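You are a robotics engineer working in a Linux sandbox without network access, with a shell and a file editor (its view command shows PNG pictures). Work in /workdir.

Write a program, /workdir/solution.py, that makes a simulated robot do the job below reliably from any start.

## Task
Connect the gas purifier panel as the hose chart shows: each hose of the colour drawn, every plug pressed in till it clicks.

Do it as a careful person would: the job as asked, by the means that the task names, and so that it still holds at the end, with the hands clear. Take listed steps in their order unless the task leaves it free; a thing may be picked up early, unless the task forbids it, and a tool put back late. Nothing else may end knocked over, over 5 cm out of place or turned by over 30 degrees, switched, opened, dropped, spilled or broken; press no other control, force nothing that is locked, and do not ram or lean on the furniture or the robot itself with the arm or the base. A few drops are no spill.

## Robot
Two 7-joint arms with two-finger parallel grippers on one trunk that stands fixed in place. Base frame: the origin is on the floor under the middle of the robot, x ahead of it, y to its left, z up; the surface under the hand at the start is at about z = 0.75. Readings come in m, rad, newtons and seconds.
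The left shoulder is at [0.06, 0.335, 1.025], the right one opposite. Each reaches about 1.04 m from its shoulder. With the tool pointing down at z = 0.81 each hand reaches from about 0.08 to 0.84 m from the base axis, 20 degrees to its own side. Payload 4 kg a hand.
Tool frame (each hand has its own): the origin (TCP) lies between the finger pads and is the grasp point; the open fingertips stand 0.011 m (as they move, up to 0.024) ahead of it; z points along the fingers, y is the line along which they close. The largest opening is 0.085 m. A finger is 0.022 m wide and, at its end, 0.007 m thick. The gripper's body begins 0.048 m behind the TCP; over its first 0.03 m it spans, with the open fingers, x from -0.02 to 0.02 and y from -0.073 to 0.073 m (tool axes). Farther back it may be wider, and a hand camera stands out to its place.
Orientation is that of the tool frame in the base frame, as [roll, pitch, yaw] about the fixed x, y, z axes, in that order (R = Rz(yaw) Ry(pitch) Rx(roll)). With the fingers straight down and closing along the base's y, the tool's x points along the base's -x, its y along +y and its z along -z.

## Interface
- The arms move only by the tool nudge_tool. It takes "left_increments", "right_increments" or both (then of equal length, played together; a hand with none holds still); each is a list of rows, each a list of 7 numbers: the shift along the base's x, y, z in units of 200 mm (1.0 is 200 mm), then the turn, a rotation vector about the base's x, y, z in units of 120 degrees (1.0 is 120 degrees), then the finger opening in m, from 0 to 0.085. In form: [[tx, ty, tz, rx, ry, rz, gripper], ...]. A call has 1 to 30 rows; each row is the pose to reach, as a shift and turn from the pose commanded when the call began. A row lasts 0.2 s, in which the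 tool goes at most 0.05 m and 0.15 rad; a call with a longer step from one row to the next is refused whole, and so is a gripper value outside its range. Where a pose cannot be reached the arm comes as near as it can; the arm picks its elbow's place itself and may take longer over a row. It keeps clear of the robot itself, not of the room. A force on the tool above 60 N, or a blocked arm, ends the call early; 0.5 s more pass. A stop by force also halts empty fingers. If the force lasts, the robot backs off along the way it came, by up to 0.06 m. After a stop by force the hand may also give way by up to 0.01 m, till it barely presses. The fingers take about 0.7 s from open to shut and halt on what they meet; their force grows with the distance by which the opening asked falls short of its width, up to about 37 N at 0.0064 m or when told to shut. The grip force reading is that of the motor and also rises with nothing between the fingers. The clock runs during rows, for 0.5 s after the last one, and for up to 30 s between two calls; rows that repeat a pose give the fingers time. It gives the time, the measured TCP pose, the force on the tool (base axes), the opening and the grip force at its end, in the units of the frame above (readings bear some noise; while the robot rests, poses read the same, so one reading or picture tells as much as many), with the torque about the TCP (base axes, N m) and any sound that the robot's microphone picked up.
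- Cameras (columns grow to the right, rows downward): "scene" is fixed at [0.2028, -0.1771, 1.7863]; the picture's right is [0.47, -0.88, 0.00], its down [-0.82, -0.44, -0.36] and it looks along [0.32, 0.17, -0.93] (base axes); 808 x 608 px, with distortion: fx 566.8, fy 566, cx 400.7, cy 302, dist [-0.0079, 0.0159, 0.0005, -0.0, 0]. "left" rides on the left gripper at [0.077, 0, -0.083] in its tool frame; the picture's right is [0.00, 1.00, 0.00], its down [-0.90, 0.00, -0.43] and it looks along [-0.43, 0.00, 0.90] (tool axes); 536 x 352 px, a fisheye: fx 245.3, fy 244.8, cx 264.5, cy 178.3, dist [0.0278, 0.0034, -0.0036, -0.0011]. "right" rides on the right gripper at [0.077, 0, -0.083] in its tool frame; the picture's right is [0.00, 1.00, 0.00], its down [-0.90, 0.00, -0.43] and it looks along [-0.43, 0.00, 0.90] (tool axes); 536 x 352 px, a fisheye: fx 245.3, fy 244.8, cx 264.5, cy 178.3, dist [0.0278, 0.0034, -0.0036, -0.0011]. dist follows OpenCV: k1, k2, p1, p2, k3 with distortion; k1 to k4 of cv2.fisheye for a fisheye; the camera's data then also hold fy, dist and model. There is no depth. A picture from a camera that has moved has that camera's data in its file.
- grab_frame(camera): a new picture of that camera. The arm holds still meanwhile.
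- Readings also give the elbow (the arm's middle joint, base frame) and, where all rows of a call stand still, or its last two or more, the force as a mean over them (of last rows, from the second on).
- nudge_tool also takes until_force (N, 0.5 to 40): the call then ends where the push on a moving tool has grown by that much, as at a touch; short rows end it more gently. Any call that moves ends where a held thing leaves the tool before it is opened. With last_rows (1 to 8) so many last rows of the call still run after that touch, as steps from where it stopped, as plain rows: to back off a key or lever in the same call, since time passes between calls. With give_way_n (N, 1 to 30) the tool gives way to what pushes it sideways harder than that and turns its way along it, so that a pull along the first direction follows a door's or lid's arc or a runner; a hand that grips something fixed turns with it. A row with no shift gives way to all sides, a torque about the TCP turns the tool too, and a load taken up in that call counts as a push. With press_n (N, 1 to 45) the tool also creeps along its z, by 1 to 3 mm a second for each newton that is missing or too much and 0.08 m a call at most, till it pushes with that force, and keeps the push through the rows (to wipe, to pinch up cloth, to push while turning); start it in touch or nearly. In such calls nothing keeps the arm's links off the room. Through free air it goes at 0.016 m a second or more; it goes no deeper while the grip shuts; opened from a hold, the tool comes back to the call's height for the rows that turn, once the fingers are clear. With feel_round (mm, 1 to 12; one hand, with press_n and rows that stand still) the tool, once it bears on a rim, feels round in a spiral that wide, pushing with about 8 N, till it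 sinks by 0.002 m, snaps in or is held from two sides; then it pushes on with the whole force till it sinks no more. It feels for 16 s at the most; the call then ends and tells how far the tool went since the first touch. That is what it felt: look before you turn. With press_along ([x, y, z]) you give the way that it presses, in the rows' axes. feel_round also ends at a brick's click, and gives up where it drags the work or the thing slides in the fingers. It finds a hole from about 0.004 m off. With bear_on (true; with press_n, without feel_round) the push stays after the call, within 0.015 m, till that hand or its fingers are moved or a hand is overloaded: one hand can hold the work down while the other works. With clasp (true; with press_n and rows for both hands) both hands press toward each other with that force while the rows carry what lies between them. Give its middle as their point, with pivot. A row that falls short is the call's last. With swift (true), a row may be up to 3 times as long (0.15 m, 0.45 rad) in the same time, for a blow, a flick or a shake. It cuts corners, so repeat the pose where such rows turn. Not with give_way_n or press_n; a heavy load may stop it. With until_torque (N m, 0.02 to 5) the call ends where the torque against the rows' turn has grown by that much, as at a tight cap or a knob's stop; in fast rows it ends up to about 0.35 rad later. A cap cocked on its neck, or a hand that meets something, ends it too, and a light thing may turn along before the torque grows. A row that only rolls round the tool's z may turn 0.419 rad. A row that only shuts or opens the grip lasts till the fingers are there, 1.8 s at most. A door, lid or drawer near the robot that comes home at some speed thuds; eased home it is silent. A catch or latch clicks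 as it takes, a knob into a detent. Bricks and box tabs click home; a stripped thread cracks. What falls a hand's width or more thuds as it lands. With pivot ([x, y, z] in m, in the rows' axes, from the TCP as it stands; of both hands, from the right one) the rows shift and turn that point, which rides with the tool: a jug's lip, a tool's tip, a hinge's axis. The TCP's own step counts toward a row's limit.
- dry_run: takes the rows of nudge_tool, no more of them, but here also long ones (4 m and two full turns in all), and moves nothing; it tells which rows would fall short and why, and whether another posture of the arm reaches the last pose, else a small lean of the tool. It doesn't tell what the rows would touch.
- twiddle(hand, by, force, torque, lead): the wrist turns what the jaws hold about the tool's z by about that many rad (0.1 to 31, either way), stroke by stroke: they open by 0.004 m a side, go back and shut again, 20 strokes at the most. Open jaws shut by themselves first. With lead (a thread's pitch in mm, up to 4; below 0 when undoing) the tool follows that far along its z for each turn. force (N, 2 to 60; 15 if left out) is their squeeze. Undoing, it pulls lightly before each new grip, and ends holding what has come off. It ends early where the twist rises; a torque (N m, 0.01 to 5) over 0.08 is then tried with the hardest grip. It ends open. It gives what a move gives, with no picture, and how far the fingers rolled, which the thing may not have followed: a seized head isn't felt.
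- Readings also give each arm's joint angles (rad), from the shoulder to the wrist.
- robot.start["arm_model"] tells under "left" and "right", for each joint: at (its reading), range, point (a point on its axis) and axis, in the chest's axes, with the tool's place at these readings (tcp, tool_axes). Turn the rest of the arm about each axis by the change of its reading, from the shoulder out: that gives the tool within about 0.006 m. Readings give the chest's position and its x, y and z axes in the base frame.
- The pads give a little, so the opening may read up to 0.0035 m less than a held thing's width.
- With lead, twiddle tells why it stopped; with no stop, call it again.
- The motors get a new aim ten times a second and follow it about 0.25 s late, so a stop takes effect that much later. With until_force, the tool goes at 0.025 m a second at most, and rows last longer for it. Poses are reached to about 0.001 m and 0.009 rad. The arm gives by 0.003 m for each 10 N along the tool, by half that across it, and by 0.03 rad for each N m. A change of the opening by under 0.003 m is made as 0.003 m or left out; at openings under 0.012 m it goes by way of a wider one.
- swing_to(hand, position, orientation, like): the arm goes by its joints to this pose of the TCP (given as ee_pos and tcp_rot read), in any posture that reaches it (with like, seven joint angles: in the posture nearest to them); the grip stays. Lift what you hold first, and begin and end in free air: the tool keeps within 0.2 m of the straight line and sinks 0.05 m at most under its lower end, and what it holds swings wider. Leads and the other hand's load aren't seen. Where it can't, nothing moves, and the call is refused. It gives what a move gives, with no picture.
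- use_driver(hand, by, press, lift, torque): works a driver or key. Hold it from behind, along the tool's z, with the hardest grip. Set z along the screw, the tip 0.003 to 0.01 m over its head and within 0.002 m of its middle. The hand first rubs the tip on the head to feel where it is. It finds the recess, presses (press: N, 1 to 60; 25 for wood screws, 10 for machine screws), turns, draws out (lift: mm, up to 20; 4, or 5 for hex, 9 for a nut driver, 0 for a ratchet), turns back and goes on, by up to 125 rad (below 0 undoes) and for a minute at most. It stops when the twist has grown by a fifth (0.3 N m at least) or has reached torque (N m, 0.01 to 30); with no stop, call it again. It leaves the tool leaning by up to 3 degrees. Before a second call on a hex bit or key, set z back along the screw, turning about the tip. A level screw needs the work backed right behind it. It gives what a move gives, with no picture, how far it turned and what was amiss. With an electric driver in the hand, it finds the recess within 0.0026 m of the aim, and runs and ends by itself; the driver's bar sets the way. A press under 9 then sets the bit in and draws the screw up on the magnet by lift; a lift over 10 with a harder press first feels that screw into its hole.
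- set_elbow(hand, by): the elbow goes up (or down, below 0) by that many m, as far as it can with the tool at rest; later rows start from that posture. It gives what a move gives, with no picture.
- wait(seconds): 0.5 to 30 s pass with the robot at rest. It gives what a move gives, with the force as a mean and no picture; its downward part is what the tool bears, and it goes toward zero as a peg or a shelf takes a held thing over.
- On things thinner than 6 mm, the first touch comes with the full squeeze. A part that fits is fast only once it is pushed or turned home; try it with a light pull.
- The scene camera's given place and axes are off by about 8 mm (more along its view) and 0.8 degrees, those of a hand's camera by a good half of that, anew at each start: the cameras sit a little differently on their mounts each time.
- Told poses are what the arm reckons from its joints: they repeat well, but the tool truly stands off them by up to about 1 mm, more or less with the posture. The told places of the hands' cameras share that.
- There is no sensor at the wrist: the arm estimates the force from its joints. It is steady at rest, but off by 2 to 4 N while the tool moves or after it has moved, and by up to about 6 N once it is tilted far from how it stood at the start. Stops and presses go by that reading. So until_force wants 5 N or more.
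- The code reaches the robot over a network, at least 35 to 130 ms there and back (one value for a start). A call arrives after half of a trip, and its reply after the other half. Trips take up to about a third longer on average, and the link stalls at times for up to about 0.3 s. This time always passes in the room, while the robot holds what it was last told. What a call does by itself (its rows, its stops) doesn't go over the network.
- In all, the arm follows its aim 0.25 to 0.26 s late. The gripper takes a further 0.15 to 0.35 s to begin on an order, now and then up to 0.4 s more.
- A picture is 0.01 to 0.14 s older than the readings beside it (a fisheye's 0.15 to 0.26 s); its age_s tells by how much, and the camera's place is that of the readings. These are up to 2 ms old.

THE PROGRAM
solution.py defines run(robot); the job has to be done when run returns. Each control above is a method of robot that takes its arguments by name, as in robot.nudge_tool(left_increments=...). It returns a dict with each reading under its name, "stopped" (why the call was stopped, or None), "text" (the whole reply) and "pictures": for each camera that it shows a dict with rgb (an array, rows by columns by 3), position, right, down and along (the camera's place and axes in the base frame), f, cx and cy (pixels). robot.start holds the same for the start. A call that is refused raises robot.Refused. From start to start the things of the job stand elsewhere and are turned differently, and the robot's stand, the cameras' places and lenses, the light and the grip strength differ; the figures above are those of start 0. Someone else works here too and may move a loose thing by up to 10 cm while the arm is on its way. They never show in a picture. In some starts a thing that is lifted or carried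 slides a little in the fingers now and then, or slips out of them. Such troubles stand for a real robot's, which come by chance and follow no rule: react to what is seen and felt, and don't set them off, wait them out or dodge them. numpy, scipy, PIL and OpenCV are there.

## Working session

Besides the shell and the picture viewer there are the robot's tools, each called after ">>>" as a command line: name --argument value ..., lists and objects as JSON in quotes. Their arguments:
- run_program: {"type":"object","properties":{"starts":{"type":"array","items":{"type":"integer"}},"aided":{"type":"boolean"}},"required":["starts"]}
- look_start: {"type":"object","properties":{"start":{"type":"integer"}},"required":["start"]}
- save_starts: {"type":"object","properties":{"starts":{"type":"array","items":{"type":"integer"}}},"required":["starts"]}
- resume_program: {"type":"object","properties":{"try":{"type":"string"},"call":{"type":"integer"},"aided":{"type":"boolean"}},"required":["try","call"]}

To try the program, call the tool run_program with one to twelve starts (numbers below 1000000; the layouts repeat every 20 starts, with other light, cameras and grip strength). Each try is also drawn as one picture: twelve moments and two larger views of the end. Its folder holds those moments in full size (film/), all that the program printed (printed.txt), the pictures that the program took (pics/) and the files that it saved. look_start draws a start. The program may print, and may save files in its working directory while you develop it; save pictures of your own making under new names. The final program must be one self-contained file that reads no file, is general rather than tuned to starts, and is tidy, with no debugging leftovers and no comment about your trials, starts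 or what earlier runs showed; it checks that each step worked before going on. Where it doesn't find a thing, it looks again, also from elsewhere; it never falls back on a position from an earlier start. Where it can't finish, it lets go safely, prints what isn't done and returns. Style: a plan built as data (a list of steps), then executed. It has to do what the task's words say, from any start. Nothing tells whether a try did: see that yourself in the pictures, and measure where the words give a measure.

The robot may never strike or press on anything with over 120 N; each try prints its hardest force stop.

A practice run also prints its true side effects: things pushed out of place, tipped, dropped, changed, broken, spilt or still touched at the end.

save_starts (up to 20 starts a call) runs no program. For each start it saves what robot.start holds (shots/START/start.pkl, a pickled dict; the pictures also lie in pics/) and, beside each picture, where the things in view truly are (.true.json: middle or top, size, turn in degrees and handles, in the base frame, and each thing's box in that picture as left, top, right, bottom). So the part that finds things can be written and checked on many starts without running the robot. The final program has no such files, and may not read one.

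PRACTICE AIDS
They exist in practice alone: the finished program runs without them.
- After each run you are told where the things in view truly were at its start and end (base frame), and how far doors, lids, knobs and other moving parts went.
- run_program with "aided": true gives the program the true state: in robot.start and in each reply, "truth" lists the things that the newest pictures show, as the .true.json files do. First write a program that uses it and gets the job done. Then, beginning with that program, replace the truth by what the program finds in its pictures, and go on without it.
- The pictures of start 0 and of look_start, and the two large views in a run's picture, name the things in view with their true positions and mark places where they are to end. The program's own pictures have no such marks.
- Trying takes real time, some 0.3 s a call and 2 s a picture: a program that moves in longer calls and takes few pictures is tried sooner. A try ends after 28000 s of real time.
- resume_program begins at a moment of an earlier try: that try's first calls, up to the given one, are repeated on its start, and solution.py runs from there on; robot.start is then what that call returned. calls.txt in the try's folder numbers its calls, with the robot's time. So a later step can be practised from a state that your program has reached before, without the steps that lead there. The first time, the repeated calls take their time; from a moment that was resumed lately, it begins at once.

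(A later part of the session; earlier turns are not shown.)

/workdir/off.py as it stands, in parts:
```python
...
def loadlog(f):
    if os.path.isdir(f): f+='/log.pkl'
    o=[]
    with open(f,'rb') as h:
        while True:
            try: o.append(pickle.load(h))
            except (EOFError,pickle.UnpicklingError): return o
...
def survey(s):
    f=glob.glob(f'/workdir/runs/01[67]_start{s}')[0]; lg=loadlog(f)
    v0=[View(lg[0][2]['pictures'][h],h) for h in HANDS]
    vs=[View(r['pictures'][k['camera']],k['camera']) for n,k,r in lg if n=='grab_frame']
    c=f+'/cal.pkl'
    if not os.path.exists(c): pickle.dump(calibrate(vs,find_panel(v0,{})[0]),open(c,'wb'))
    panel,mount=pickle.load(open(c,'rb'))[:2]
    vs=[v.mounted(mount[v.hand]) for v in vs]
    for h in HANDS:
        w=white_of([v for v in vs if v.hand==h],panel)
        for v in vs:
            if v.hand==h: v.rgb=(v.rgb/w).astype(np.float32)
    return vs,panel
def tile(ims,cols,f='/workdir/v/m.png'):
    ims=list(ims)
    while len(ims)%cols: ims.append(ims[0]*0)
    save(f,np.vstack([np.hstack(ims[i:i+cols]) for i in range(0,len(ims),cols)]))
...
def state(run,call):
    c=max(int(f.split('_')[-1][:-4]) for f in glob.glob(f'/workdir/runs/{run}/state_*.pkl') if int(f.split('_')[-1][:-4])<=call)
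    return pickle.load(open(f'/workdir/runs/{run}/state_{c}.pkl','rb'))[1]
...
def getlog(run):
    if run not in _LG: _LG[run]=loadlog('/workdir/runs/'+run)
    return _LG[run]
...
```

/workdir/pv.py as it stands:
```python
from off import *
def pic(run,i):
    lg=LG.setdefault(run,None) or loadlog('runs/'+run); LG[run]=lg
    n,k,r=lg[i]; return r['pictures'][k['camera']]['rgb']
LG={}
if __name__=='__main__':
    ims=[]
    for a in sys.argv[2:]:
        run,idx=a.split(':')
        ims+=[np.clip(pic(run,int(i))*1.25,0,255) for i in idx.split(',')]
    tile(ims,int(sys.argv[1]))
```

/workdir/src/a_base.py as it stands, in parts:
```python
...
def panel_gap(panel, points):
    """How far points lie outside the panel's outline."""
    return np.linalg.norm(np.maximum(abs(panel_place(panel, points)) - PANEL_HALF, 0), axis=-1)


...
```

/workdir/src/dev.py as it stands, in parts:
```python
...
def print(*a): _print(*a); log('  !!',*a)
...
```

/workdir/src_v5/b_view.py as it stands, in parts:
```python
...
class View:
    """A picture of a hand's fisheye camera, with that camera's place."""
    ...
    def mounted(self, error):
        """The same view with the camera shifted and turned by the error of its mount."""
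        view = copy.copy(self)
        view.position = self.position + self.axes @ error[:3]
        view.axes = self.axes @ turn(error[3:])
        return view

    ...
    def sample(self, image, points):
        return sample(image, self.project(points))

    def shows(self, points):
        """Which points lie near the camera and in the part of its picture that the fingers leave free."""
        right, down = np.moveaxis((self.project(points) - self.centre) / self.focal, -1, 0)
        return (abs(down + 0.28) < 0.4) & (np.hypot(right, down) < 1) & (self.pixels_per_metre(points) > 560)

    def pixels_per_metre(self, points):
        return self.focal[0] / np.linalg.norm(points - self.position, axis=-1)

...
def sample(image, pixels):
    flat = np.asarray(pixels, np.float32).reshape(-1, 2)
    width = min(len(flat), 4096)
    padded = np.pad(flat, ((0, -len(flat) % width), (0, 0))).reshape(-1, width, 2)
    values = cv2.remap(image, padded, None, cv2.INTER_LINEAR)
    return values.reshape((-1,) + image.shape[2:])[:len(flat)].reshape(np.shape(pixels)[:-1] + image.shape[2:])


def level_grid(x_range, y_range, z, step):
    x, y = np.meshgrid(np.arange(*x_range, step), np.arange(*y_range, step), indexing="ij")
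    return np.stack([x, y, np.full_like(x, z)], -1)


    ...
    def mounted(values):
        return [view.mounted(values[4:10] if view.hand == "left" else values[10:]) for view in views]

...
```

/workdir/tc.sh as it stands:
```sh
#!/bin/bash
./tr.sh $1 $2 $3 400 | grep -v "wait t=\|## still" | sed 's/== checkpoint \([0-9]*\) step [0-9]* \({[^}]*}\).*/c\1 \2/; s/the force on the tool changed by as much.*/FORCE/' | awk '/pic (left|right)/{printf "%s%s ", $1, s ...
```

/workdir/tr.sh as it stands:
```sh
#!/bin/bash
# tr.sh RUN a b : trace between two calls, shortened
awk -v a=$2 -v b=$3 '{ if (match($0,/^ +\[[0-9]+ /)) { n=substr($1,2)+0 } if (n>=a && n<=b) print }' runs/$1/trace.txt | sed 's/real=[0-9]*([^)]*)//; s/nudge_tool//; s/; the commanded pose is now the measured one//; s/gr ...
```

View /workdir/v/m.png

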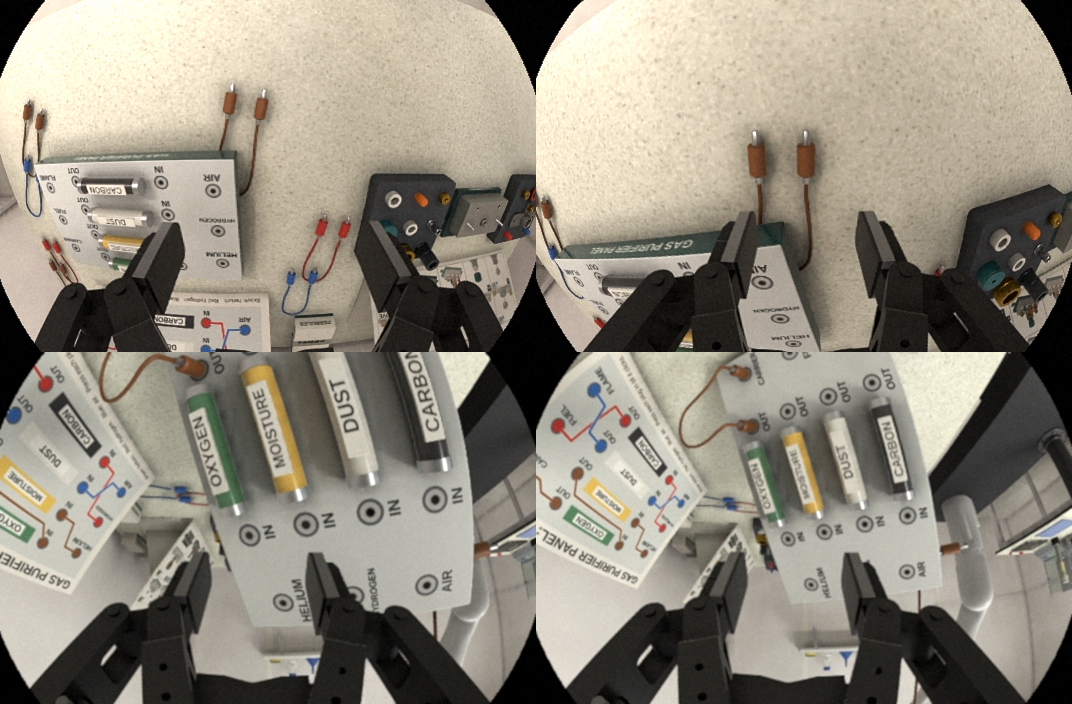

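```bash
cd /workdir; for r in 030_start79 033_start79 033_start99 030_start74 033_start74 033_start34 033_start94; do echo "== $r"; grep -n "## lying\|## follow" runs/$r/trace.txt | awk '!/follow/ || !s++' | head -9 | sed 's/tilt.*truetilt//' | cut -c1-110; done
```

```text
== 030_start79
29:  ## lying [0.771, -0.268, 0.757]  90
39:  ## lying [0.423, 0.277, 0.757]  90
125:  ## follow [0.57       0.048      0.79       0.12217305] 0.5789894 [0.56982111 0.0484772  0.79       0.12
169:  ## lying [0.413, -0.106, 0.757]  90
321:  ## lying [0.772, -0.287, 0.757]  90
429:  ## lying [0.727, 0.328, 0.757] tilt 90.0 [0.95]  
550:  ## lying [0.514, -0.166, 0.757] tilt 90.2 [1.0]  
790:  ## lying [0.344, 0.153, 0.757] tilt 90.0 [0.86]  
934:  ## lying [0.697, -0.243, 0.757]  90
== 033_start79
30:  ## lying [0.771, -0.268, 0.757]  90 177 175
126:  ## lying [0.423, 0.277, 0.757]  90 167 165
136:  ## lying [0.413, -0.106, 0.757]  90 147 147
305:  ## follow [0.59  0.062 0.79  0.   ] 0.68777317 [ 0.5894217   0.06232164  0.79       -0.00291122] [ 0.590
311:  ## lying [0.426, 0.28, 0.757]  90 169 171
430:  ## lying [0.727, 0.328, 0.757] tilt 90.0 [0.95]   176 176
592:  ## lying [0.503, -0.16, 0.757] tilt 90.1 [0.9]   18 146
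606:  ## lying [0.504, -0.16, 0.757] tilt 90.2 [0.95]   19 146
996:  ## lying [0.697, -0.243, 0.757]  90 179 178
== 033_start99
30:  ## lying [0.77, -0.269, 0.757]  90 175 172
123:  ## lying [0.425, 0.277, 0.757]  90 167 167
213:  ## follow [0.574      0.056      0.79       0.08726646] 0.5527788 [0.57435144 0.0545659  0.79       0.09
255:  ## lying [0.412, -0.105, 0.757]  90 146 144
392:  ## lying [0.729, 0.328, 0.757] tilt 90.0 [0.88]   176 176
498:  ## lying [0.46, -0.117, 0.757] tilt 90.0 [0.86]   53 53
590:  ## lying [0.696, -0.243, 0.757]  90 179 178
684:  ## lying [0.611, 0.371, 0.757]  90 172 172
== 030_start74
28:  ## lying [0.743, -0.279, 0.757]  90
144:  ## lying [0.527, 0.27, 0.757]  90
240:  ## lying [0.51, -0.284, 0.757]  90
353:  ## lying [0.727, 0.321, 0.757] tilt 90.0 [0.86]  
458:  ## lying [0.381, -0.057, 0.757] tilt 90.0 [0.93]  
513:  ## follow [0.544 0.014 0.79  0.   ] 0.7100031 [ 0.54486465  0.01470402  0.79       -0.01054364] [ 0.5452
519:  ## lying [0.365, -0.031, 0.757] tilt 90.0 [0.93]  
580:  ## lying [0.337, -0.027, 0.757] tilt 90.0 [0.86]  
792:  ## lying [0.332, 0.091, 0.757] tilt 90.0 [0.86]  
== 033_start74
29:  ## lying [0.743, -0.278, 0.757]  90 168 169
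191:  ## lying [0.526, 0.27, 0.757]  90 -158 -157
282:  ## lying [0.51, -0.283, 0.757]  90 174 175
340:  ## follow [ 0.53        0.01        0.79       -0.10471976] 0.64891636 [ 0.52911988  0.00907955  0.79   
390:  ## lying [0.727, 0.321, 0.757] tilt 90.0 [0.88]   153 153
479:  ## lying [0.351, -0.053, 0.757] tilt 89.9 [0.95]   -172 -164
593:  ## lying [0.379, -0.097, 0.757] tilt 90.0 [0.93]   46 47
725:  ## lying [0.704, -0.172, 0.757]  90 172 173
814:  ## lying [0.386, 0.301, 0.757]  90 -149 -149
== 033_start34
29:  ## lying [0.743, -0.278, 0.757]  90 169 169
131:  ## lying [0.511, -0.283, 0.757]  90 174 174
222:  ## lying [0.539, 0.233, 0.757]  90 -159 -158
339:  ## lying [0.725, 0.321, 0.757] tilt 90.0 [0.9]   154 152
428:  ## lying [0.381, -0.057, 0.757] tilt 90.0 [0.9]   -163 -165
564:  ## follow [0.544 0.014 0.79  0.   ] 0.7212609 [ 0.54324735  0.01476444  0.79       -0.00604316] [ 0.5440
581:  ## lying [0.351, -0.088, 0.757] tilt 90.0 [0.9]   19 18
675:  ## lying [0.704, -0.172, 0.757]  90 174 173
773:  ## lying [0.383, 0.302, 0.757]  90 -148 -148
== 033_start94
29:  ## lying [0.743, -0.277, 0.757]  90 170 170
140:  ## lying [0.51, -0.283, 0.757]  90 173 173
252:  ## lying [0.539, 0.234, 0.757]  90 -158 -160
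383:  ## lying [0.724, 0.322, 0.757] tilt 90.0 [0.88]   153 153
472:  ## lying [0.38, -0.056, 0.757] tilt 90.0 [0.9]   -164 -163
525:  ## follow [0.542 0.016 0.79  0.   ] 0.72008127 [ 0.54287641  0.01577818  0.79       -0.00423112] [ 0.544
531:  ## lying [0.359, -0.052, 0.757] tilt 90.0 [0.93]   -77 -77
669:  ## lying [0.283, -0.133, 0.757] tilt 90.0 [0.86]   -123 -133
731:  ## lying [0.328, -0.021, 0.757] tilt 90.0 [0.86]   -166 -173
```

```bash
cd /workdir; ./tc.sh 030_start79 27 40 130; echo; ./tc.sh 033_start74 124 150 130; echo; ./tc.sh 030_start74 96 110 130;  python3 pv.py 2 033_start74:7,8,4,5
```

```text
[27l ## lying [0.423, 0.277, 0.757] tilt 90.0 [1.0]  ERR [1.0, -0.5, 0.5] ang 0.6 truetilt 90
[28  t=62.9  l:[0.424, 0.277, 0.82] w=0.0231 F=[-0.2, 0.2, 0.8]  ]
[29  t=65.4  l:[0.422, 0.277, 0.775] w=0.0231 F=[-1.2, 1.1, 1.0]  ]
[30  t=66.8  l:[0.422, 0.277, 0.776] w=0.0148 F=[-1.2, 1.0, 0.8]  ]
[31  t=70.9  l:[0.429, 0.277, 1.23] w=0.0148 F=[-0.2, 1.0, -0.8] ['heard: thud'] ]
c31 {'left': 'askew', 'right': None}
[32  t=74.0  l:[0.406, 0.1, 1.23] w=0.0148 F=[-0.5, 0.8, -0.8] r:[0.56, -0.003, 1.035] w=0.0504 F=[-0.8, -1.0, -0.6]  ]
[34r [36r [38r [40r 

[124  t=206.5  r:[0.601, -0.143, 0.832] w=0.0147 F=[1.5, -2.0, -2.1]  ]
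[125  t=210.3  r:[0.599, -0.143, 0.819] w=0.0147 F=[-0.9, -0.5, -0.5] ['the right tool went since the first touch: [-0.0007, -0.00
## pressed 11.3 snap
[126  t=211.8  r:[0.6, -0.143, 0.818] w=0.0147 F=[-3.3, -6.0, 25.5]  ]
## pressed-after -0.7 12.1
[127  t=213.4  r:[0.6, -0.143, 0.818] w=0.0283 F=[0.7, -1.4, -0.3]  ]
[128  t=215.2  r:[0.554, -0.183, 0.872] w=0.0283 F=[1.4, -0.7, -1.4]  ]
[129  t=216.2  r:[0.555, -0.182, 0.888] w=0.0283 F=[1.1, 0.0, -0.3]  ]
[130  t=217.4  r:[0.52, -0.243, 0.978] w=0.0283 F=[0.0, -1.2, -0.2]  ]
==== step 3 connect ['brown', 'OXYGEN OUT', 'CARRIER']
==== step 4 connect ['brown', 'OXYGEN IN', 'MOISTURE OUT']
c130 {'left': None, 'right': None}
[131  t=220.1  l:[0.524, 0.27, 0.865] w=0.0504 F=[0.7, -0.2, 0.2] r:[0.44, -0.205, 1.02] w=0.0504 F=[-0.1, -1.4, -1.7]  ]
[132l ## lying [0.526, 0.27, 0.757] tilt 90.0 [1.0]  ERR [1.2, -0.9, 0.4] ang 0.4 truetilt 90 -158 -157
[133  t=221.6  l:[0.526, 0.27, 0.82] w=0.0231 F=[-0.6, 0.5, 0.2]  ]
[134  t=223.9  l:[0.526, 0.27, 0.776] w=0.0231 F=[1.4, 0.5, 0.2]  ]
[135  t=225.3  l:[0.527, 0.27, 0.776] w=0.0147 F=[1.1, 0.4, 0.5]  ]
[136  t=227.3  l:[0.526, 0.27, 0.976] w=0.0147 F=[1.6, 0.0, 0.2]  ]
[137  t=230.0  l:[0.431, 0.27, 1.23] w=0.0147 F=[1.9, 0.2, -2.3]  ]
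c137 {'left': 'askew', 'right': None}
[138  t=233.0  l:[0.404, 0.077, 1.229] w=0.0147 F=[0.4, 0.5, 0.3] r:[0.561, -0.027, 1.035] w=0.0504 F=[-0.4, -2.8, 0.1]  ]
[140r [142r [143l ## hanging [0.432, 0.008, 0.986] tilt 2.7 [0.95, 1.0]  ERR [0.5, -0.7, 0.2] ang 7.0 truetilt 7
[144  t=242.6  r:[0.409, -0.121, 1.004] w=0.0504 F=[0.5, -2.1, 0.0]  ]
[145  t=244.0  r:[0.424, -0.045, 1.004] w=0.0504 F=[1.2, -1.0, -1.2]  ]
[146r ## hanging2 [0.431, 0.009, 0.986] tilt 5.1 [0.98, 0.95, 0.93]  ERR [-0.4, 0.0, -0.5] ang 7.1 truetilt 7
[147  t=245.8  r:[0.431, -0.002, 1.003] w=0.0504 F=[1.6, -2.6, -1.0]  ]
[148r [149l ## between [0.431, 0.011, 0.984] tilt 5.4 [0.95, 0.81]  ERR [-0.7, 1.9, -1.5] ang 8.3 truetilt 7 [-0.9, 0.5, 1.9]
[150  t=247.4  r:[0.43, -0.002, 1.003] w=0.0147 F=[1.6, -2.6, -1.2]  ]
## held [0.431, 0.01, 0.986] tilt 5.0 None inhand [0.9, 0.0, 21.2] 34.8 ERR [-0.2, 1.2, -0.5] ang 6.4 truetilt 6

[96  t=149.8  r:[0.556, -0.181, 0.889] w=0.0283 F=[0.1, -2.1, 0.2]  ]
[97  t=151.0  r:[0.522, -0.242, 0.98] w=0.0283 F=[-0.4, -2.9, -1.1]  ]
==== step 3 connect ['brown', 'OXYGEN OUT', 'CARRIER']
==== step 4 connect ['brown', 'OXYGEN IN', 'MOISTURE OUT']
c97 {'left': None, 'right': None}
[98  t=153.7  l:[0.525, 0.27, 0.866] w=0.0504 F=[0.6, 0.3, -0.8] r:[0.44, -0.205, 1.019] w=0.0504 F=[-0.3, 0.4, -1.1]  ]
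[99l ## lying [0.527, 0.27, 0.757] tilt 90.0 [1.0]  ERR [5.5, 1.2, 0.4] ang 1.1 truetilt 90
[100  t=155.3  l:[0.527, 0.27, 0.82] w=0.0231 F=[1.0, 1.1, 0.8]  ]
[101  t=157.7  l:[0.526, 0.271, 0.776] w=0.0231 F=[0.9, 0.5, 0.1]  ]
[102  t=158.9  l:[0.526, 0.271, 0.776] w=0.0147 F=[1.0, 0.5, 0.2]  ]
[103  t=162.8  l:[0.43, 0.271, 1.23] w=0.0147 F=[0.5, 0.0, -0.5]  ]
c103 {'left': 'askew', 'right': None}
[104  t=165.8  l:[0.405, 0.077, 1.229] w=0.0147 F=[2.1, 0.0, -2.1] r:[0.559, -0.028, 1.035] w=0.0504 F=[0.8, -2.5, -1.0]  ]
[106r [108r [109l ## hanging [0.43, -0.0, 0.987] tilt 4.1 [0.98, 1.0]  ERR [0.3, -0.2, -0.1] ang 3.1 truetilt 6
[110  t=174.5  r:[0.409, -0.128, 1.013] w=0.0504 F=[0.4, -1.5, -1.8]  ]
```

View /workdir/v/m.png

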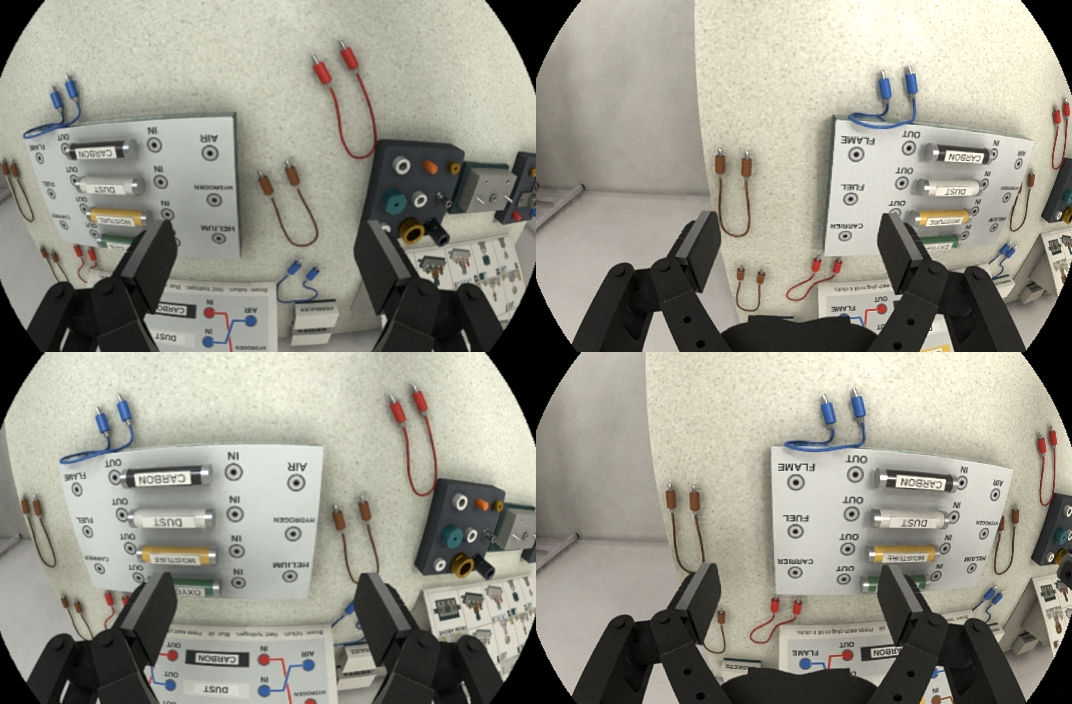

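```bash
cd /workdir; ./tc.sh 033_start74 160 200 170 | grep -v "##"; grep -c thud runs/0{28,29,30,33}*/trace.txt | grep -v ":0"
```

```text
[162  t=271.1  l:[0.423, 0.115, 1.036] w=0.05 F=[0.1, -0.1, -0.7]  ]
[163  t=272.4  l:[0.436, 0.045, 1.015] w=0.0504 F=[0.6, 1.5, 0.3]  ]
[165  t=274.6  l:[0.453, 0.012, 1.001] w=0.0504 F=[1.3, 1.3, -0.3]  ]
[168  t=276.3  l:[0.453, 0.012, 1.0] w=0.0147 F=[0.5, 1.1, -0.1]  ]
[170  t=277.6  l:[0.43, 0.048, 1.025] w=0.0147 F=[-1.0, 1.2, -1.1] r:[0.429, -0.113, 1.155] w=0.0147 F=[-1.4, 1.2, -0.9]  ]
c170 {'left': 'along', 'right': 'along'}
[171  t=280.0  l:[0.618, 0.098, 0.943] w=0.0147 F=[1.5, 0.1, -2.0] r:[0.624, -0.067, 0.96] w=0.0147 F=[1.1, -0.6, -0.2]  ]
[172l [173  t=281.8  l:[0.617, 0.098, 0.846] w=0.0147 F=[1.0, -0.7, 0.4] r:[0.624, -0.067, 0.879] w=0.0147 F=[0.8, -2.5, 0.6]  ]
[175  t=282.7  l:[0.618, 0.098, 0.835] w=0.0147 F=[1.5, 0.3, -0.6]  ]
[176  t=286.2  l:[0.616, 0.099, 0.82] w=0.0147 F=[0.6, -0.7, 0.7] ['the left tool went since the first touch: [-0.0016, 0.0009, -0.0118]', 'heard: snap', 'stopped in row 
[177  t=287.8  l:[0.616, 0.098, 0.82] w=0.0147 F=[-7.3, 6.8, 25.3]  ]
[178  t=289.4  l:[0.616, 0.099, 0.819] w=0.028 F=[0.9, 0.6, 0.1]  ]
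[179  t=291.3  l:[0.571, 0.138, 0.874] w=0.0283 F=[1.1, -0.9, -0.1]  ]
[180 set_elbow t=293.0  l:[0.572, 0.138, 0.874] w=0.0283 F=[0.9, 0.4, -0.9]  ]
[181  t=294.0  l:[0.571, 0.138, 0.89] w=0.0283 F=[1.3, 0.8, -2.5]  ]
[182  t=295.1  l:[0.536, 0.198, 0.979] w=0.0283 F=[1.7, 0.3, -1.2]  ]
c182 {'left': None, 'right': 'along'}
[183  t=297.2  r:[0.563, -0.069, 0.902] w=0.0147 F=[2.0, -1.0, -1.0]  ]
[184 set_elbow t=299.0  r:[0.563, -0.069, 0.902] w=0.0147 F=[0.4, -1.0, 0.1]  ]
[185r [186  t=300.5  r:[0.562, -0.069, 0.846] w=0.0147 F=[0.4, -0.1, -0.1]  ]
[188  t=301.3  r:[0.562, -0.07, 0.834] w=0.0147 F=[0.4, 0.1, 1.2]  ]
[189  t=304.8  r:[0.562, -0.07, 0.82] w=0.0147 F=[0.8, -0.9, 0.3] ['the right tool went since the first touch: [-0.0005, -0.0004, -0.0092]', 'heard: snap', 'stopped in ro
[190  t=306.4  r:[0.562, -0.069, 0.82] w=0.0143 F=[-4.6, -6.5, 26.0]  ]
[191  t=308.0  r:[0.562, -0.07, 0.82] w=0.028 F=[-0.3, -2.1, -0.1]  ]
[192  t=309.8  r:[0.518, -0.108, 0.874] w=0.0283 F=[6.1, -1.0, -1.7]  ]
[193  t=310.7  r:[0.516, -0.108, 0.89] w=0.028 F=[6.3, -1.7, -2.9]  ]
[194  t=312.1  r:[0.481, -0.168, 0.981] w=0.0283 F=[0.7, -1.2, -1.2]  ]
==== step 5 connect ['brown', 'OXYGEN IN', 'MOISTURE OUT']
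==== step 6 connect ['brown', 'HELIUM', 'MOISTURE IN']
c194 {'left': None, 'right': None}
[195  t=315.2  l:[0.44, 0.236, 1.02] w=0.0504 F=[1.0, 0.5, -1.2] r:[0.51, -0.284, 0.866] w=0.0504 F=[0.2, 0.2, -1.5]  ]
[197  t=316.8  r:[0.51, -0.283, 0.82] w=0.0231 F=[1.6, -1.2, -0.1]  ]
[198  t=319.2  r:[0.51, -0.283, 0.775] w=0.0231 F=[0.1, -0.3, -0.9]  ]
[199  t=320.5  r:[0.511, -0.283, 0.775] w=0.0147 F=[-0.9, -1.3, -0.8]  ]
[200  t=322.4  r:[0.51, -0.283, 0.976] w=0.0147 F=[-0.5, -2.1, -2.8]  ]
runs/030_start60/trace.txt:1
runs/030_start79/trace.txt:2
runs/033_start39/trace.txt:1
runs/033_start59/trace.txt:1
```

```bash
cd /workdir; cat off.py; cat > under.py <<'E'
from off import *
runs={}
for d in sorted(glob.glob('runs/0[23]*_start*')):
    if glob.glob(d+'/state_1[6-9].pkl'): runs[int(d.split('start')[1])%20]=d[5:]
print(runs)
ims=[]
for L in range(20):
    if L not in runs: continue
    run=runs[L]; lg=loadlog('runs/'+run); st=state(run,25); P=st['panel']
    vs=[]
    for i,(n,k,r) in enumerate(lg[:14]):
        if n=='grab_frame': vs.append(View(r['pictures'][k['camera']],k['camera'],st['rig']['white'][k['camera']]).mounted(st['rig']['mount'][k['camera']]))
    vs=vs[:6]
    g=level_grid((P[0]-0.27,P[0]+0.24),(P[1]-0.33,P[1]+0.33),0.752,0.002)[::-1,::-1].copy()
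    inside=panel_gap(P,g)==0; g[inside,2]=0.79
    w=np.array([v.shows(g)*v.pixels_per_metre(g)+1e-3*v.pixels_per_metre(g) for v in vs])
    for j,v in enumerate(vs):
        t=(0.79-g[...,2])/(v.position[2]-g[...,2]); hid=(panel_gap(P,g+(v.position-g)*t[...,None])==0)&~inside; w[j][hid]*=0.01
    im=np.take_along_axis(np.array([v.sample(v.rgb,g) for v in vs]),w.argmax(0)[None,...,None],0)[0]
    im=np.clip(im*1.1,0,255).astype(np.uint8).copy(); cv2.putText(im,str(L),(5,20),0,0.7,(255,0,255),2); ims.append(im)
tile(ims,5)
E
python3 under.py
```

```text
import pickle,glob,sys,os,time,importlib
import numpy as np,cv2
np.set_printoptions(precision=4,suppress=True,linewidth=200)
G={}
for f in sorted(glob.glob('/workdir/src/[a-d]_*.py')): exec(compile(open(f).read(),f,'exec'),G)
globals().update({k:v for k,v in G.items() if not k.startswith('__')})
def loadlog(f):
    if os.path.isdir(f): f+='/log.pkl'
    o=[]
    with open(f,'rb') as h:
        while True:
            try: o.append(pickle.load(h))
            except (EOFError,pickle.UnpicklingError): return o
def save(f,rgb): cv2.imwrite(f,cv2.cvtColor(np.clip(rgb,0,255).astype(np.uint8),cv2.COLOR_RGB2BGR))
def survey(s):
    f=glob.glob(f'/workdir/runs/01[67]_start{s}')[0]; lg=loadlog(f)
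    v0=[View(lg[0][2]['pictures'][h],h) for h in HANDS]
    vs=[View(r['pictures'][k['camera']],k['camera']) for n,k,r in lg if n=='grab_frame']
    c=f+'/cal.pkl'
    if not os.path.exists(c): pickle.dump(calibrate(vs,find_panel(v0,{})[0]),open(c,'wb'))
    panel,mount=pickle.load(open(c,'rb'))[:2]
    vs=[v.mounted(mount[v.hand]) for v in vs]
    for h in HANDS:
        w=white_of([v for v in vs if v.hand==h],panel)
        for v in vs:
            if v.hand==h: v.rgb=(v.rgb/w).astype(np.float32)
    return vs,panel
def tile(ims,cols,f='/workdir/v/m.png'):
    ims=list(ims)
    while len(ims)%cols: ims.append(ims[0]*0)
    save(f,np.vstack([np.hstack(ims[i:i+cols]) for i in range(0,len(ims),cols)]))
SS=[0,1,2,3,4,5,7,8,9,10,11,12,13,14,15,16]

import json
def truth0(s):
    T={}
    for f in glob.glob(f'/workdir/shots/{s}/pics/*.true.json'):
        for t in json.load(open(f))['things']:
            if 'plug' in t['name']: T[tuple(t['centre'])]=t
    return list(T.values())
def crop(v,plugs,half=0.035,n=240):
    c=v.project(plugs[0].place); r=half*v.pixels_per_metre(plugs[0].place); k=n/(2*r)
    M=np.array([[k,0,n/2-k*c[0]],[0,k,n/2-k*c[1]]]); im=cv2.warpAffine(v.rgb,M,(n,n),flags=cv2.INTER_CUBIC); im=np.clip(im*1.3,0,255).astype(np.uint8)
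    for pl,col in zip(plugs,((0,255,0),(255,255,0),(255,0,255))):
        px=np.vstack([outline(v,pl.place,pl.axis)[1],v.project(pl.place+pl.axis*PLUG_TIP)])
        for q in px: cv2.circle(im,tuple(np.round((q-c)*k+n/2).astype(int)),1,col,-1)
    return im

def state(run,call):
    c=max(int(f.split('_')[-1][:-4]) for f in glob.glob(f'/workdir/runs/{run}/state_*.pkl') if int(f.split('_')[-1][:-4])<=call)
    return pickle.load(open(f'/workdir/runs/{run}/state_{c}.pkl','rb'))[1]
_LG={}
def getlog(run):
    if run not in _LG: _LG[run]=loadlog('/workdir/runs/'+run)
    return _LG[run]
def getview(run,i,base=0):
    n,k,r=getlog(run)[i]; h=k['camera']; st=state(run,10000)['rig']
    return View(r['pictures'][h],h,st['white'][h]).mounted(st['mount'][h])
{0: '030_start60', 3: '033_start63', 6: '030_start66', 7: '033_start67', 14: '033_start94', 2: '026_start42', 16: '027_start76', 1: '030_start61', 4: '027_start44', 5: '033_start45', 8: '027_start48', 12: '027_start52', 13: '027_start53', 19: '033_start99', 9: '030_start69', 10: '030_start70', 11: '030_start71', 15: '030_start75', 17: '030_start77', 18: '030_start78'}
```

View /workdir/v/m.png

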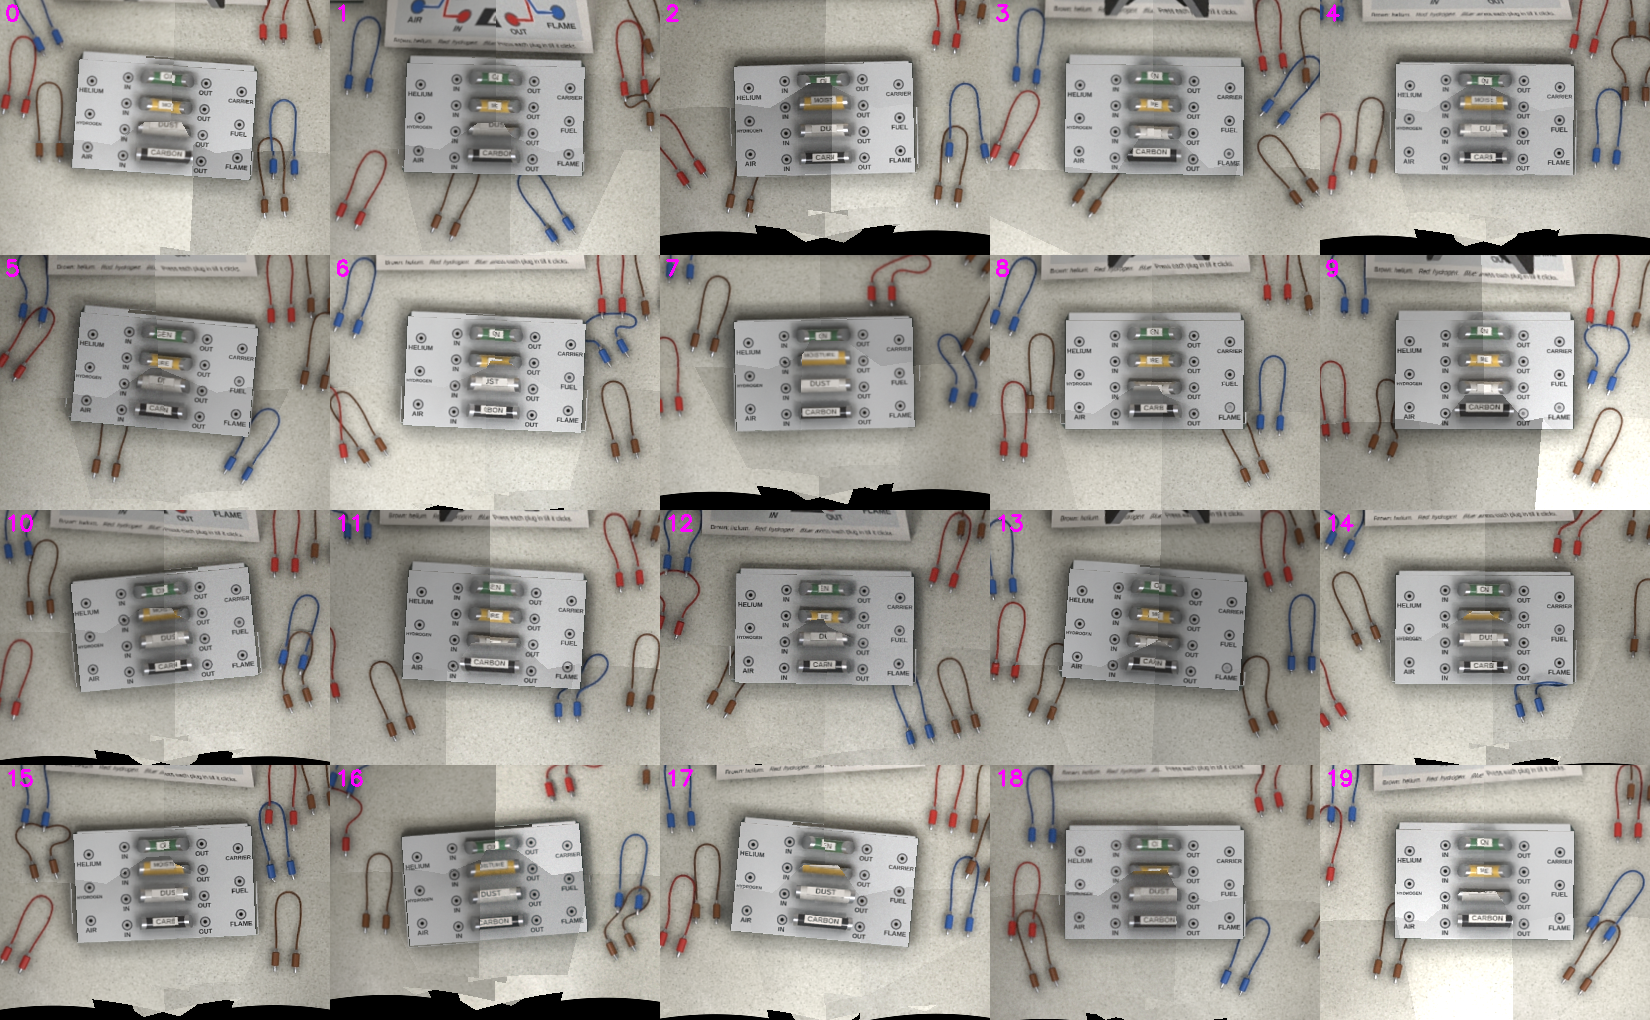

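```bash
cd /workdir; python3 - <<'E'
from off import *
ims=[]
for run,i in (('033_start59',98),('033_start59',106),('033_start39',99),('033_start39',96)):
    lg=getlog(run)
    while lg[i][0]!='grab_frame': i+=1
    n,k,r=lg[i]; ims.append(cv2.resize(np.clip(r['pictures'][k['camera']]['rgb']*1.4,0,255),None,fx=1.5,fy=1.5,interpolation=cv2.INTER_CUBIC))
tile(ims,2)
E
ls runs/033_start39/film runs/033_start99/film; ./tc.sh 033_start99 86 94 150;  ./tc.sh 033_start79 221 230 150; ./tc.sh 033_start39 87 112 150 | grep -v "##"
```

```text
runs/033_start39/film:
00_0s.png
01_51s.png
02_102s.png
03_153s.png
04_213s.png
05_338s.png
06_466s.png
07_710s.png
08_832s.png
09_974s.png
10_1199s.png
11_1399s.png

runs/033_start99/film:
00_0s.png
01_50s.png
02_74s.png
03_113s.png
04_144s.png
05_214s.png
06_271s.png
07_379s.png
08_472s.png
09_653s.png
10_769s.png
11_866s.png
[86l ## lying [0.425, 0.277, 0.757] tilt 90.0 [0.98]  ERR [-0.7, 0.6, 0.4] ang 0.7 truetilt 90 167 167
[87  t=149.0  l:[0.426, 0.278, 0.821] w=0.0236 F=[-1.4, -1.4, 1.3]  ]
[88  t=151.6  l:[0.425, 0.277, 0.775] w=0.0232 F=[-0.2, -0.4, 0.1]  ]
[89  t=152.8  l:[0.425, 0.277, 0.775] w=0.0148 F=[-0.2, -0.6, 0.3]  ]
[90  t=154.6  l:[0.422, 0.275, 0.972] w=0.0148 F=[-0.1, -5.3, -19.4]  ]
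[91  t=157.5  l:[0.432, 0.278, 1.233] w=0.0148 F=[-0.7, 0.4, 0.1]  ]
c91 {'left': 'askew', 'right': None}
[92  t=160.7  l:[0.405, 0.101, 1.23] w=0.0148 F=[0.4, -0.2, 0.8] r:[0.56, -0.004, 1.035] w=0.0504 F=[-1.2, -0.7, 1.1]  ]
[94r 
[221l ## lying [0.426, 0.28, 0.757] tilt 90.0 [1.0]  ERR [-1.7, -0.6, -0.5] ang 0.7 truetilt 90 169 171
[222  t=357.0  l:[0.427, 0.279, 0.82] w=0.0231 F=[-1.2, 1.9, 2.2]  ]
[223  t=359.5  l:[0.426, 0.28, 0.776] w=0.0231 F=[-2.3, 1.7, 0.4]  ]
[224  t=360.7  l:[0.426, 0.28, 0.776] w=0.0148 F=[-2.2, 1.7, 1.0]  ]
[225  t=362.6  l:[0.425, 0.28, 0.971] w=0.0148 F=[-0.8, -4.5, -15.6]  ]
[226  t=363.6  l:[0.427, 0.281, 0.976] w=0.0143 F=[1.4, -4.3, -10.9]  ]
[227  t=366.4  l:[0.43, 0.282, 1.235] w=0.0143 F=[-1.5, 2.0, 2.2]  ]
[228  t=367.4  l:[0.43, 0.28, 1.23] w=0.0143 F=[-1.8, 1.0, -0.1]  ]
c228 {'left': 'askew', 'right': None}
[229  t=370.4  l:[0.404, 0.1, 1.23] w=0.0143 F=[-1.6, 2.0, 1.3] r:[0.561, -0.004, 1.035] w=0.0499 F=[-1.2, 0.3, -1.9]  ]
[88  t=159.2  l:[0.427, 0.276, 0.819] w=0.0238 F=[0.0, -0.7, -0.7]  ]
[89  t=161.6  l:[0.426, 0.277, 0.776] w=0.0238 F=[0.4, 0.8, -0.2]  ]
[90  t=162.8  l:[0.426, 0.277, 0.776] w=0.0148 F=[0.3, 1.6, -0.5]  ]
[91  t=164.7  l:[0.424, 0.276, 0.977] w=0.0148 F=[2.1, -4.5, -17.5]  ]
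[92  t=167.6  l:[0.43, 0.278, 1.226] w=0.0148 F=[2.5, -6.6, -23.2]  ]
c92 {'left': 'askew', 'right': None}
[93  t=170.6  l:[0.406, 0.102, 1.233] w=0.0148 F=[-2.1, 2.3, -15.5] r:[0.56, -0.003, 1.035] w=0.0503 F=[0.4, -0.7, -0.6]  ]
[95r [97r [98l [99  t=180.1  r:[0.56, -0.109, 1.075] w=0.0503 F=[1.7, 1.3, 0.1]  ]
[100r [101  t=183.5  l:[0.475, 0.094, 1.215] w=0.0148 F=[-7.0, 3.1, -11.3] r:[0.56, -0.003, 1.034] w=0.0503 F=[2.3, 0.6, -0.8]  ]
[103r [105r [107r [109r [111r 
```

View /workdir/v/m.png

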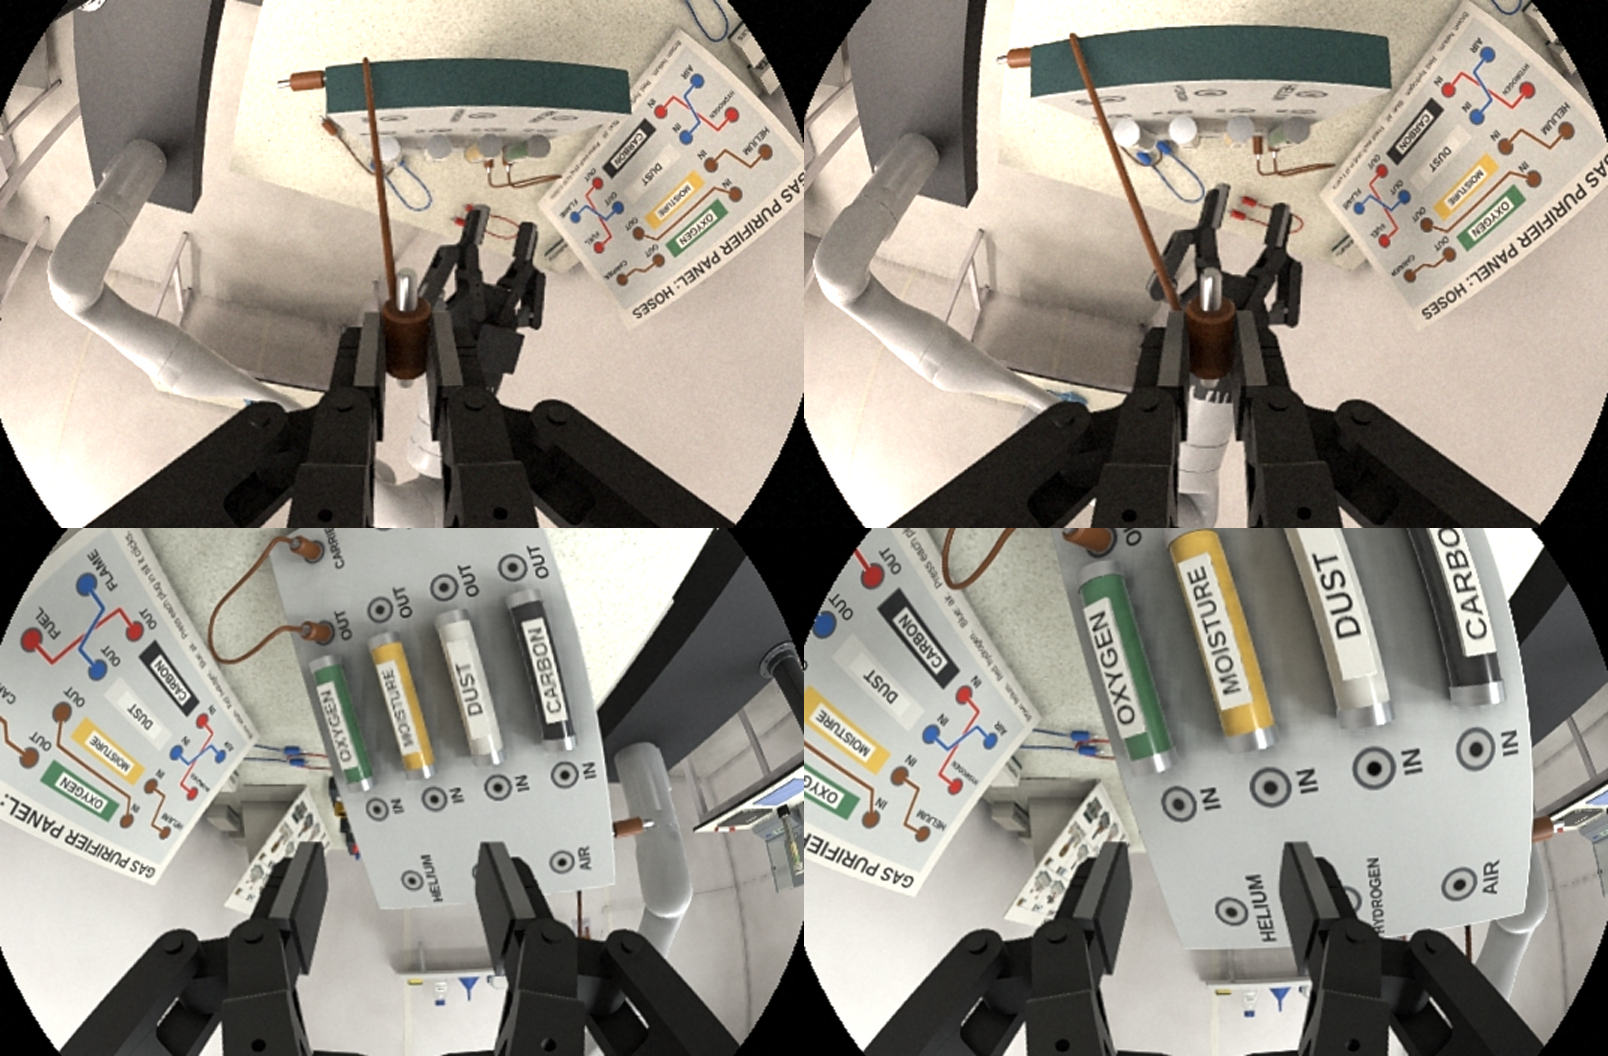

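```bash
cd /workdir; for s in 74 34 94; do echo "=== $s"; python3 ev.py 033_start$s 315 1200 | awk '/step 10/,/step 11/' | cut -c1-420 | awk '{k=$0; gsub(/[0-9]/,"",k); if (k!=p) print; p=k}' | head -16; done
```

```text
=== 74
step 10 connect [blue, DUST OUT, FLAME] 
 c333 -- 335r l[0.351,-0.053,0.757] t90/? 
 c340 -s 354:right (row 17: joint 7 at its end ; short by 0.006 m and 0.122 rad)'] ] 355:right (row 2: joint 6, 7 at its end ; short by 0.004 m and 0.07 rad)'] ] 343l 345l 346r 349l 351l 352r !!a hand did not get to its place (out of reach 
 c355 -s 356:right (row 1: joint 6, 7 at its end ; short by 0.0 m and 0.122 rad)'] ] 357:right (row 1: joint 6, 7 at its end ; short by 0.006 m and 0.122 rad)'] ] 358:right (row 1: joint 6, 7 at its end ; short by 0.006 m and 0.122 rad)'] ]  !!a hand did not get to its place (out of reach 
 c379 -s 380:right (row 1: joint 6, 7 at its end ; short by 0.001 m and 0.122 rad)'] ] 381:right (row 1: joint 6, 7 at its end ; short by 0.006 m and 0.122 rad)'] ] 382:right (row 1: joint 6, 7 at its end ; short by 0.006 m and 0.122 rad)'] ]  !!a hand did not get to its place (out of reach 383:right (row 1: joint 6, 7 at its end ; short by 0.001 m and 0.14 rad)'] ] 384:right (row 1: joint 6, 7 at its end ; short by 
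step 11 connect [blue, DUST OUT, FLAME] 
=== 34
=== 94
step 10 connect [blue, DUST OUT, FLAME] 
 c325 -- 327r l[0.38,-0.056,0.757] t90/? 
 c332 -s 335l 337l 338r 340l 344l 346l 347r 349l 353l 355l 356r 358l 362l 364l 365r !!no blue plug is to be seen hanging 
 c369 -- 371l 372r 374l 375r 377r l[0.359,-0.052,0.757] t90/? 
 c382 -s 422:right (row 11: joint 6, 7 at its end ; short by 0.005 m and 0.122 rad)'] ] 423:right (row 2: joint 6, 7 at its end ; short by 0.004 m and 0.087 rad)'] ] 385l 387l 388r 390l 394l 396l 397r 399l 403l 405l 406r 409l 411l 412r 414l 417l 419l 420r !!a hand did not get to its place (out of reach 424:right (row 1: joint 6, 7 at its end ; short by 0.013 m and 0.0 rad)'] ] 425:right (row 1: joint 6, 7 at its end 
 c425 -s 426:right (row 1: joint 6, 7 at its end ; short by 0.001 m and 0.122 rad)'] ] 427:right (row 1: joint 6, 7 at its end ; short by 0.007 m and 0.14 rad)'] ] 428:right (row 1: joint 6, 7 at its end ; short by 0.007 m and 0.14 rad)'] ]  !!a hand did not get to its place (out of reach 
 c446 -s 447:right (row 1: joint 6, 7 at its end ; short by 0.001 m and 0.122 rad)'] ] 448:right (row 1: joint 6, 7 at its end ; short by 0.007 m and 0.122 rad)'] ] 449:right (row 1: joint 6, 7 at its end ; short by 0.007 m and 0.122 rad)'] ]  !!a hand did not get to its place (out of reach 450:right (row 1: joint 6, 7 at its end ; short by 0.001 m and 0.122 rad)'] ] 451:right (row 1: joint 6, 7 at its end ; short by
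step 11 connect [blue, DUST OUT, FLAME] 
```

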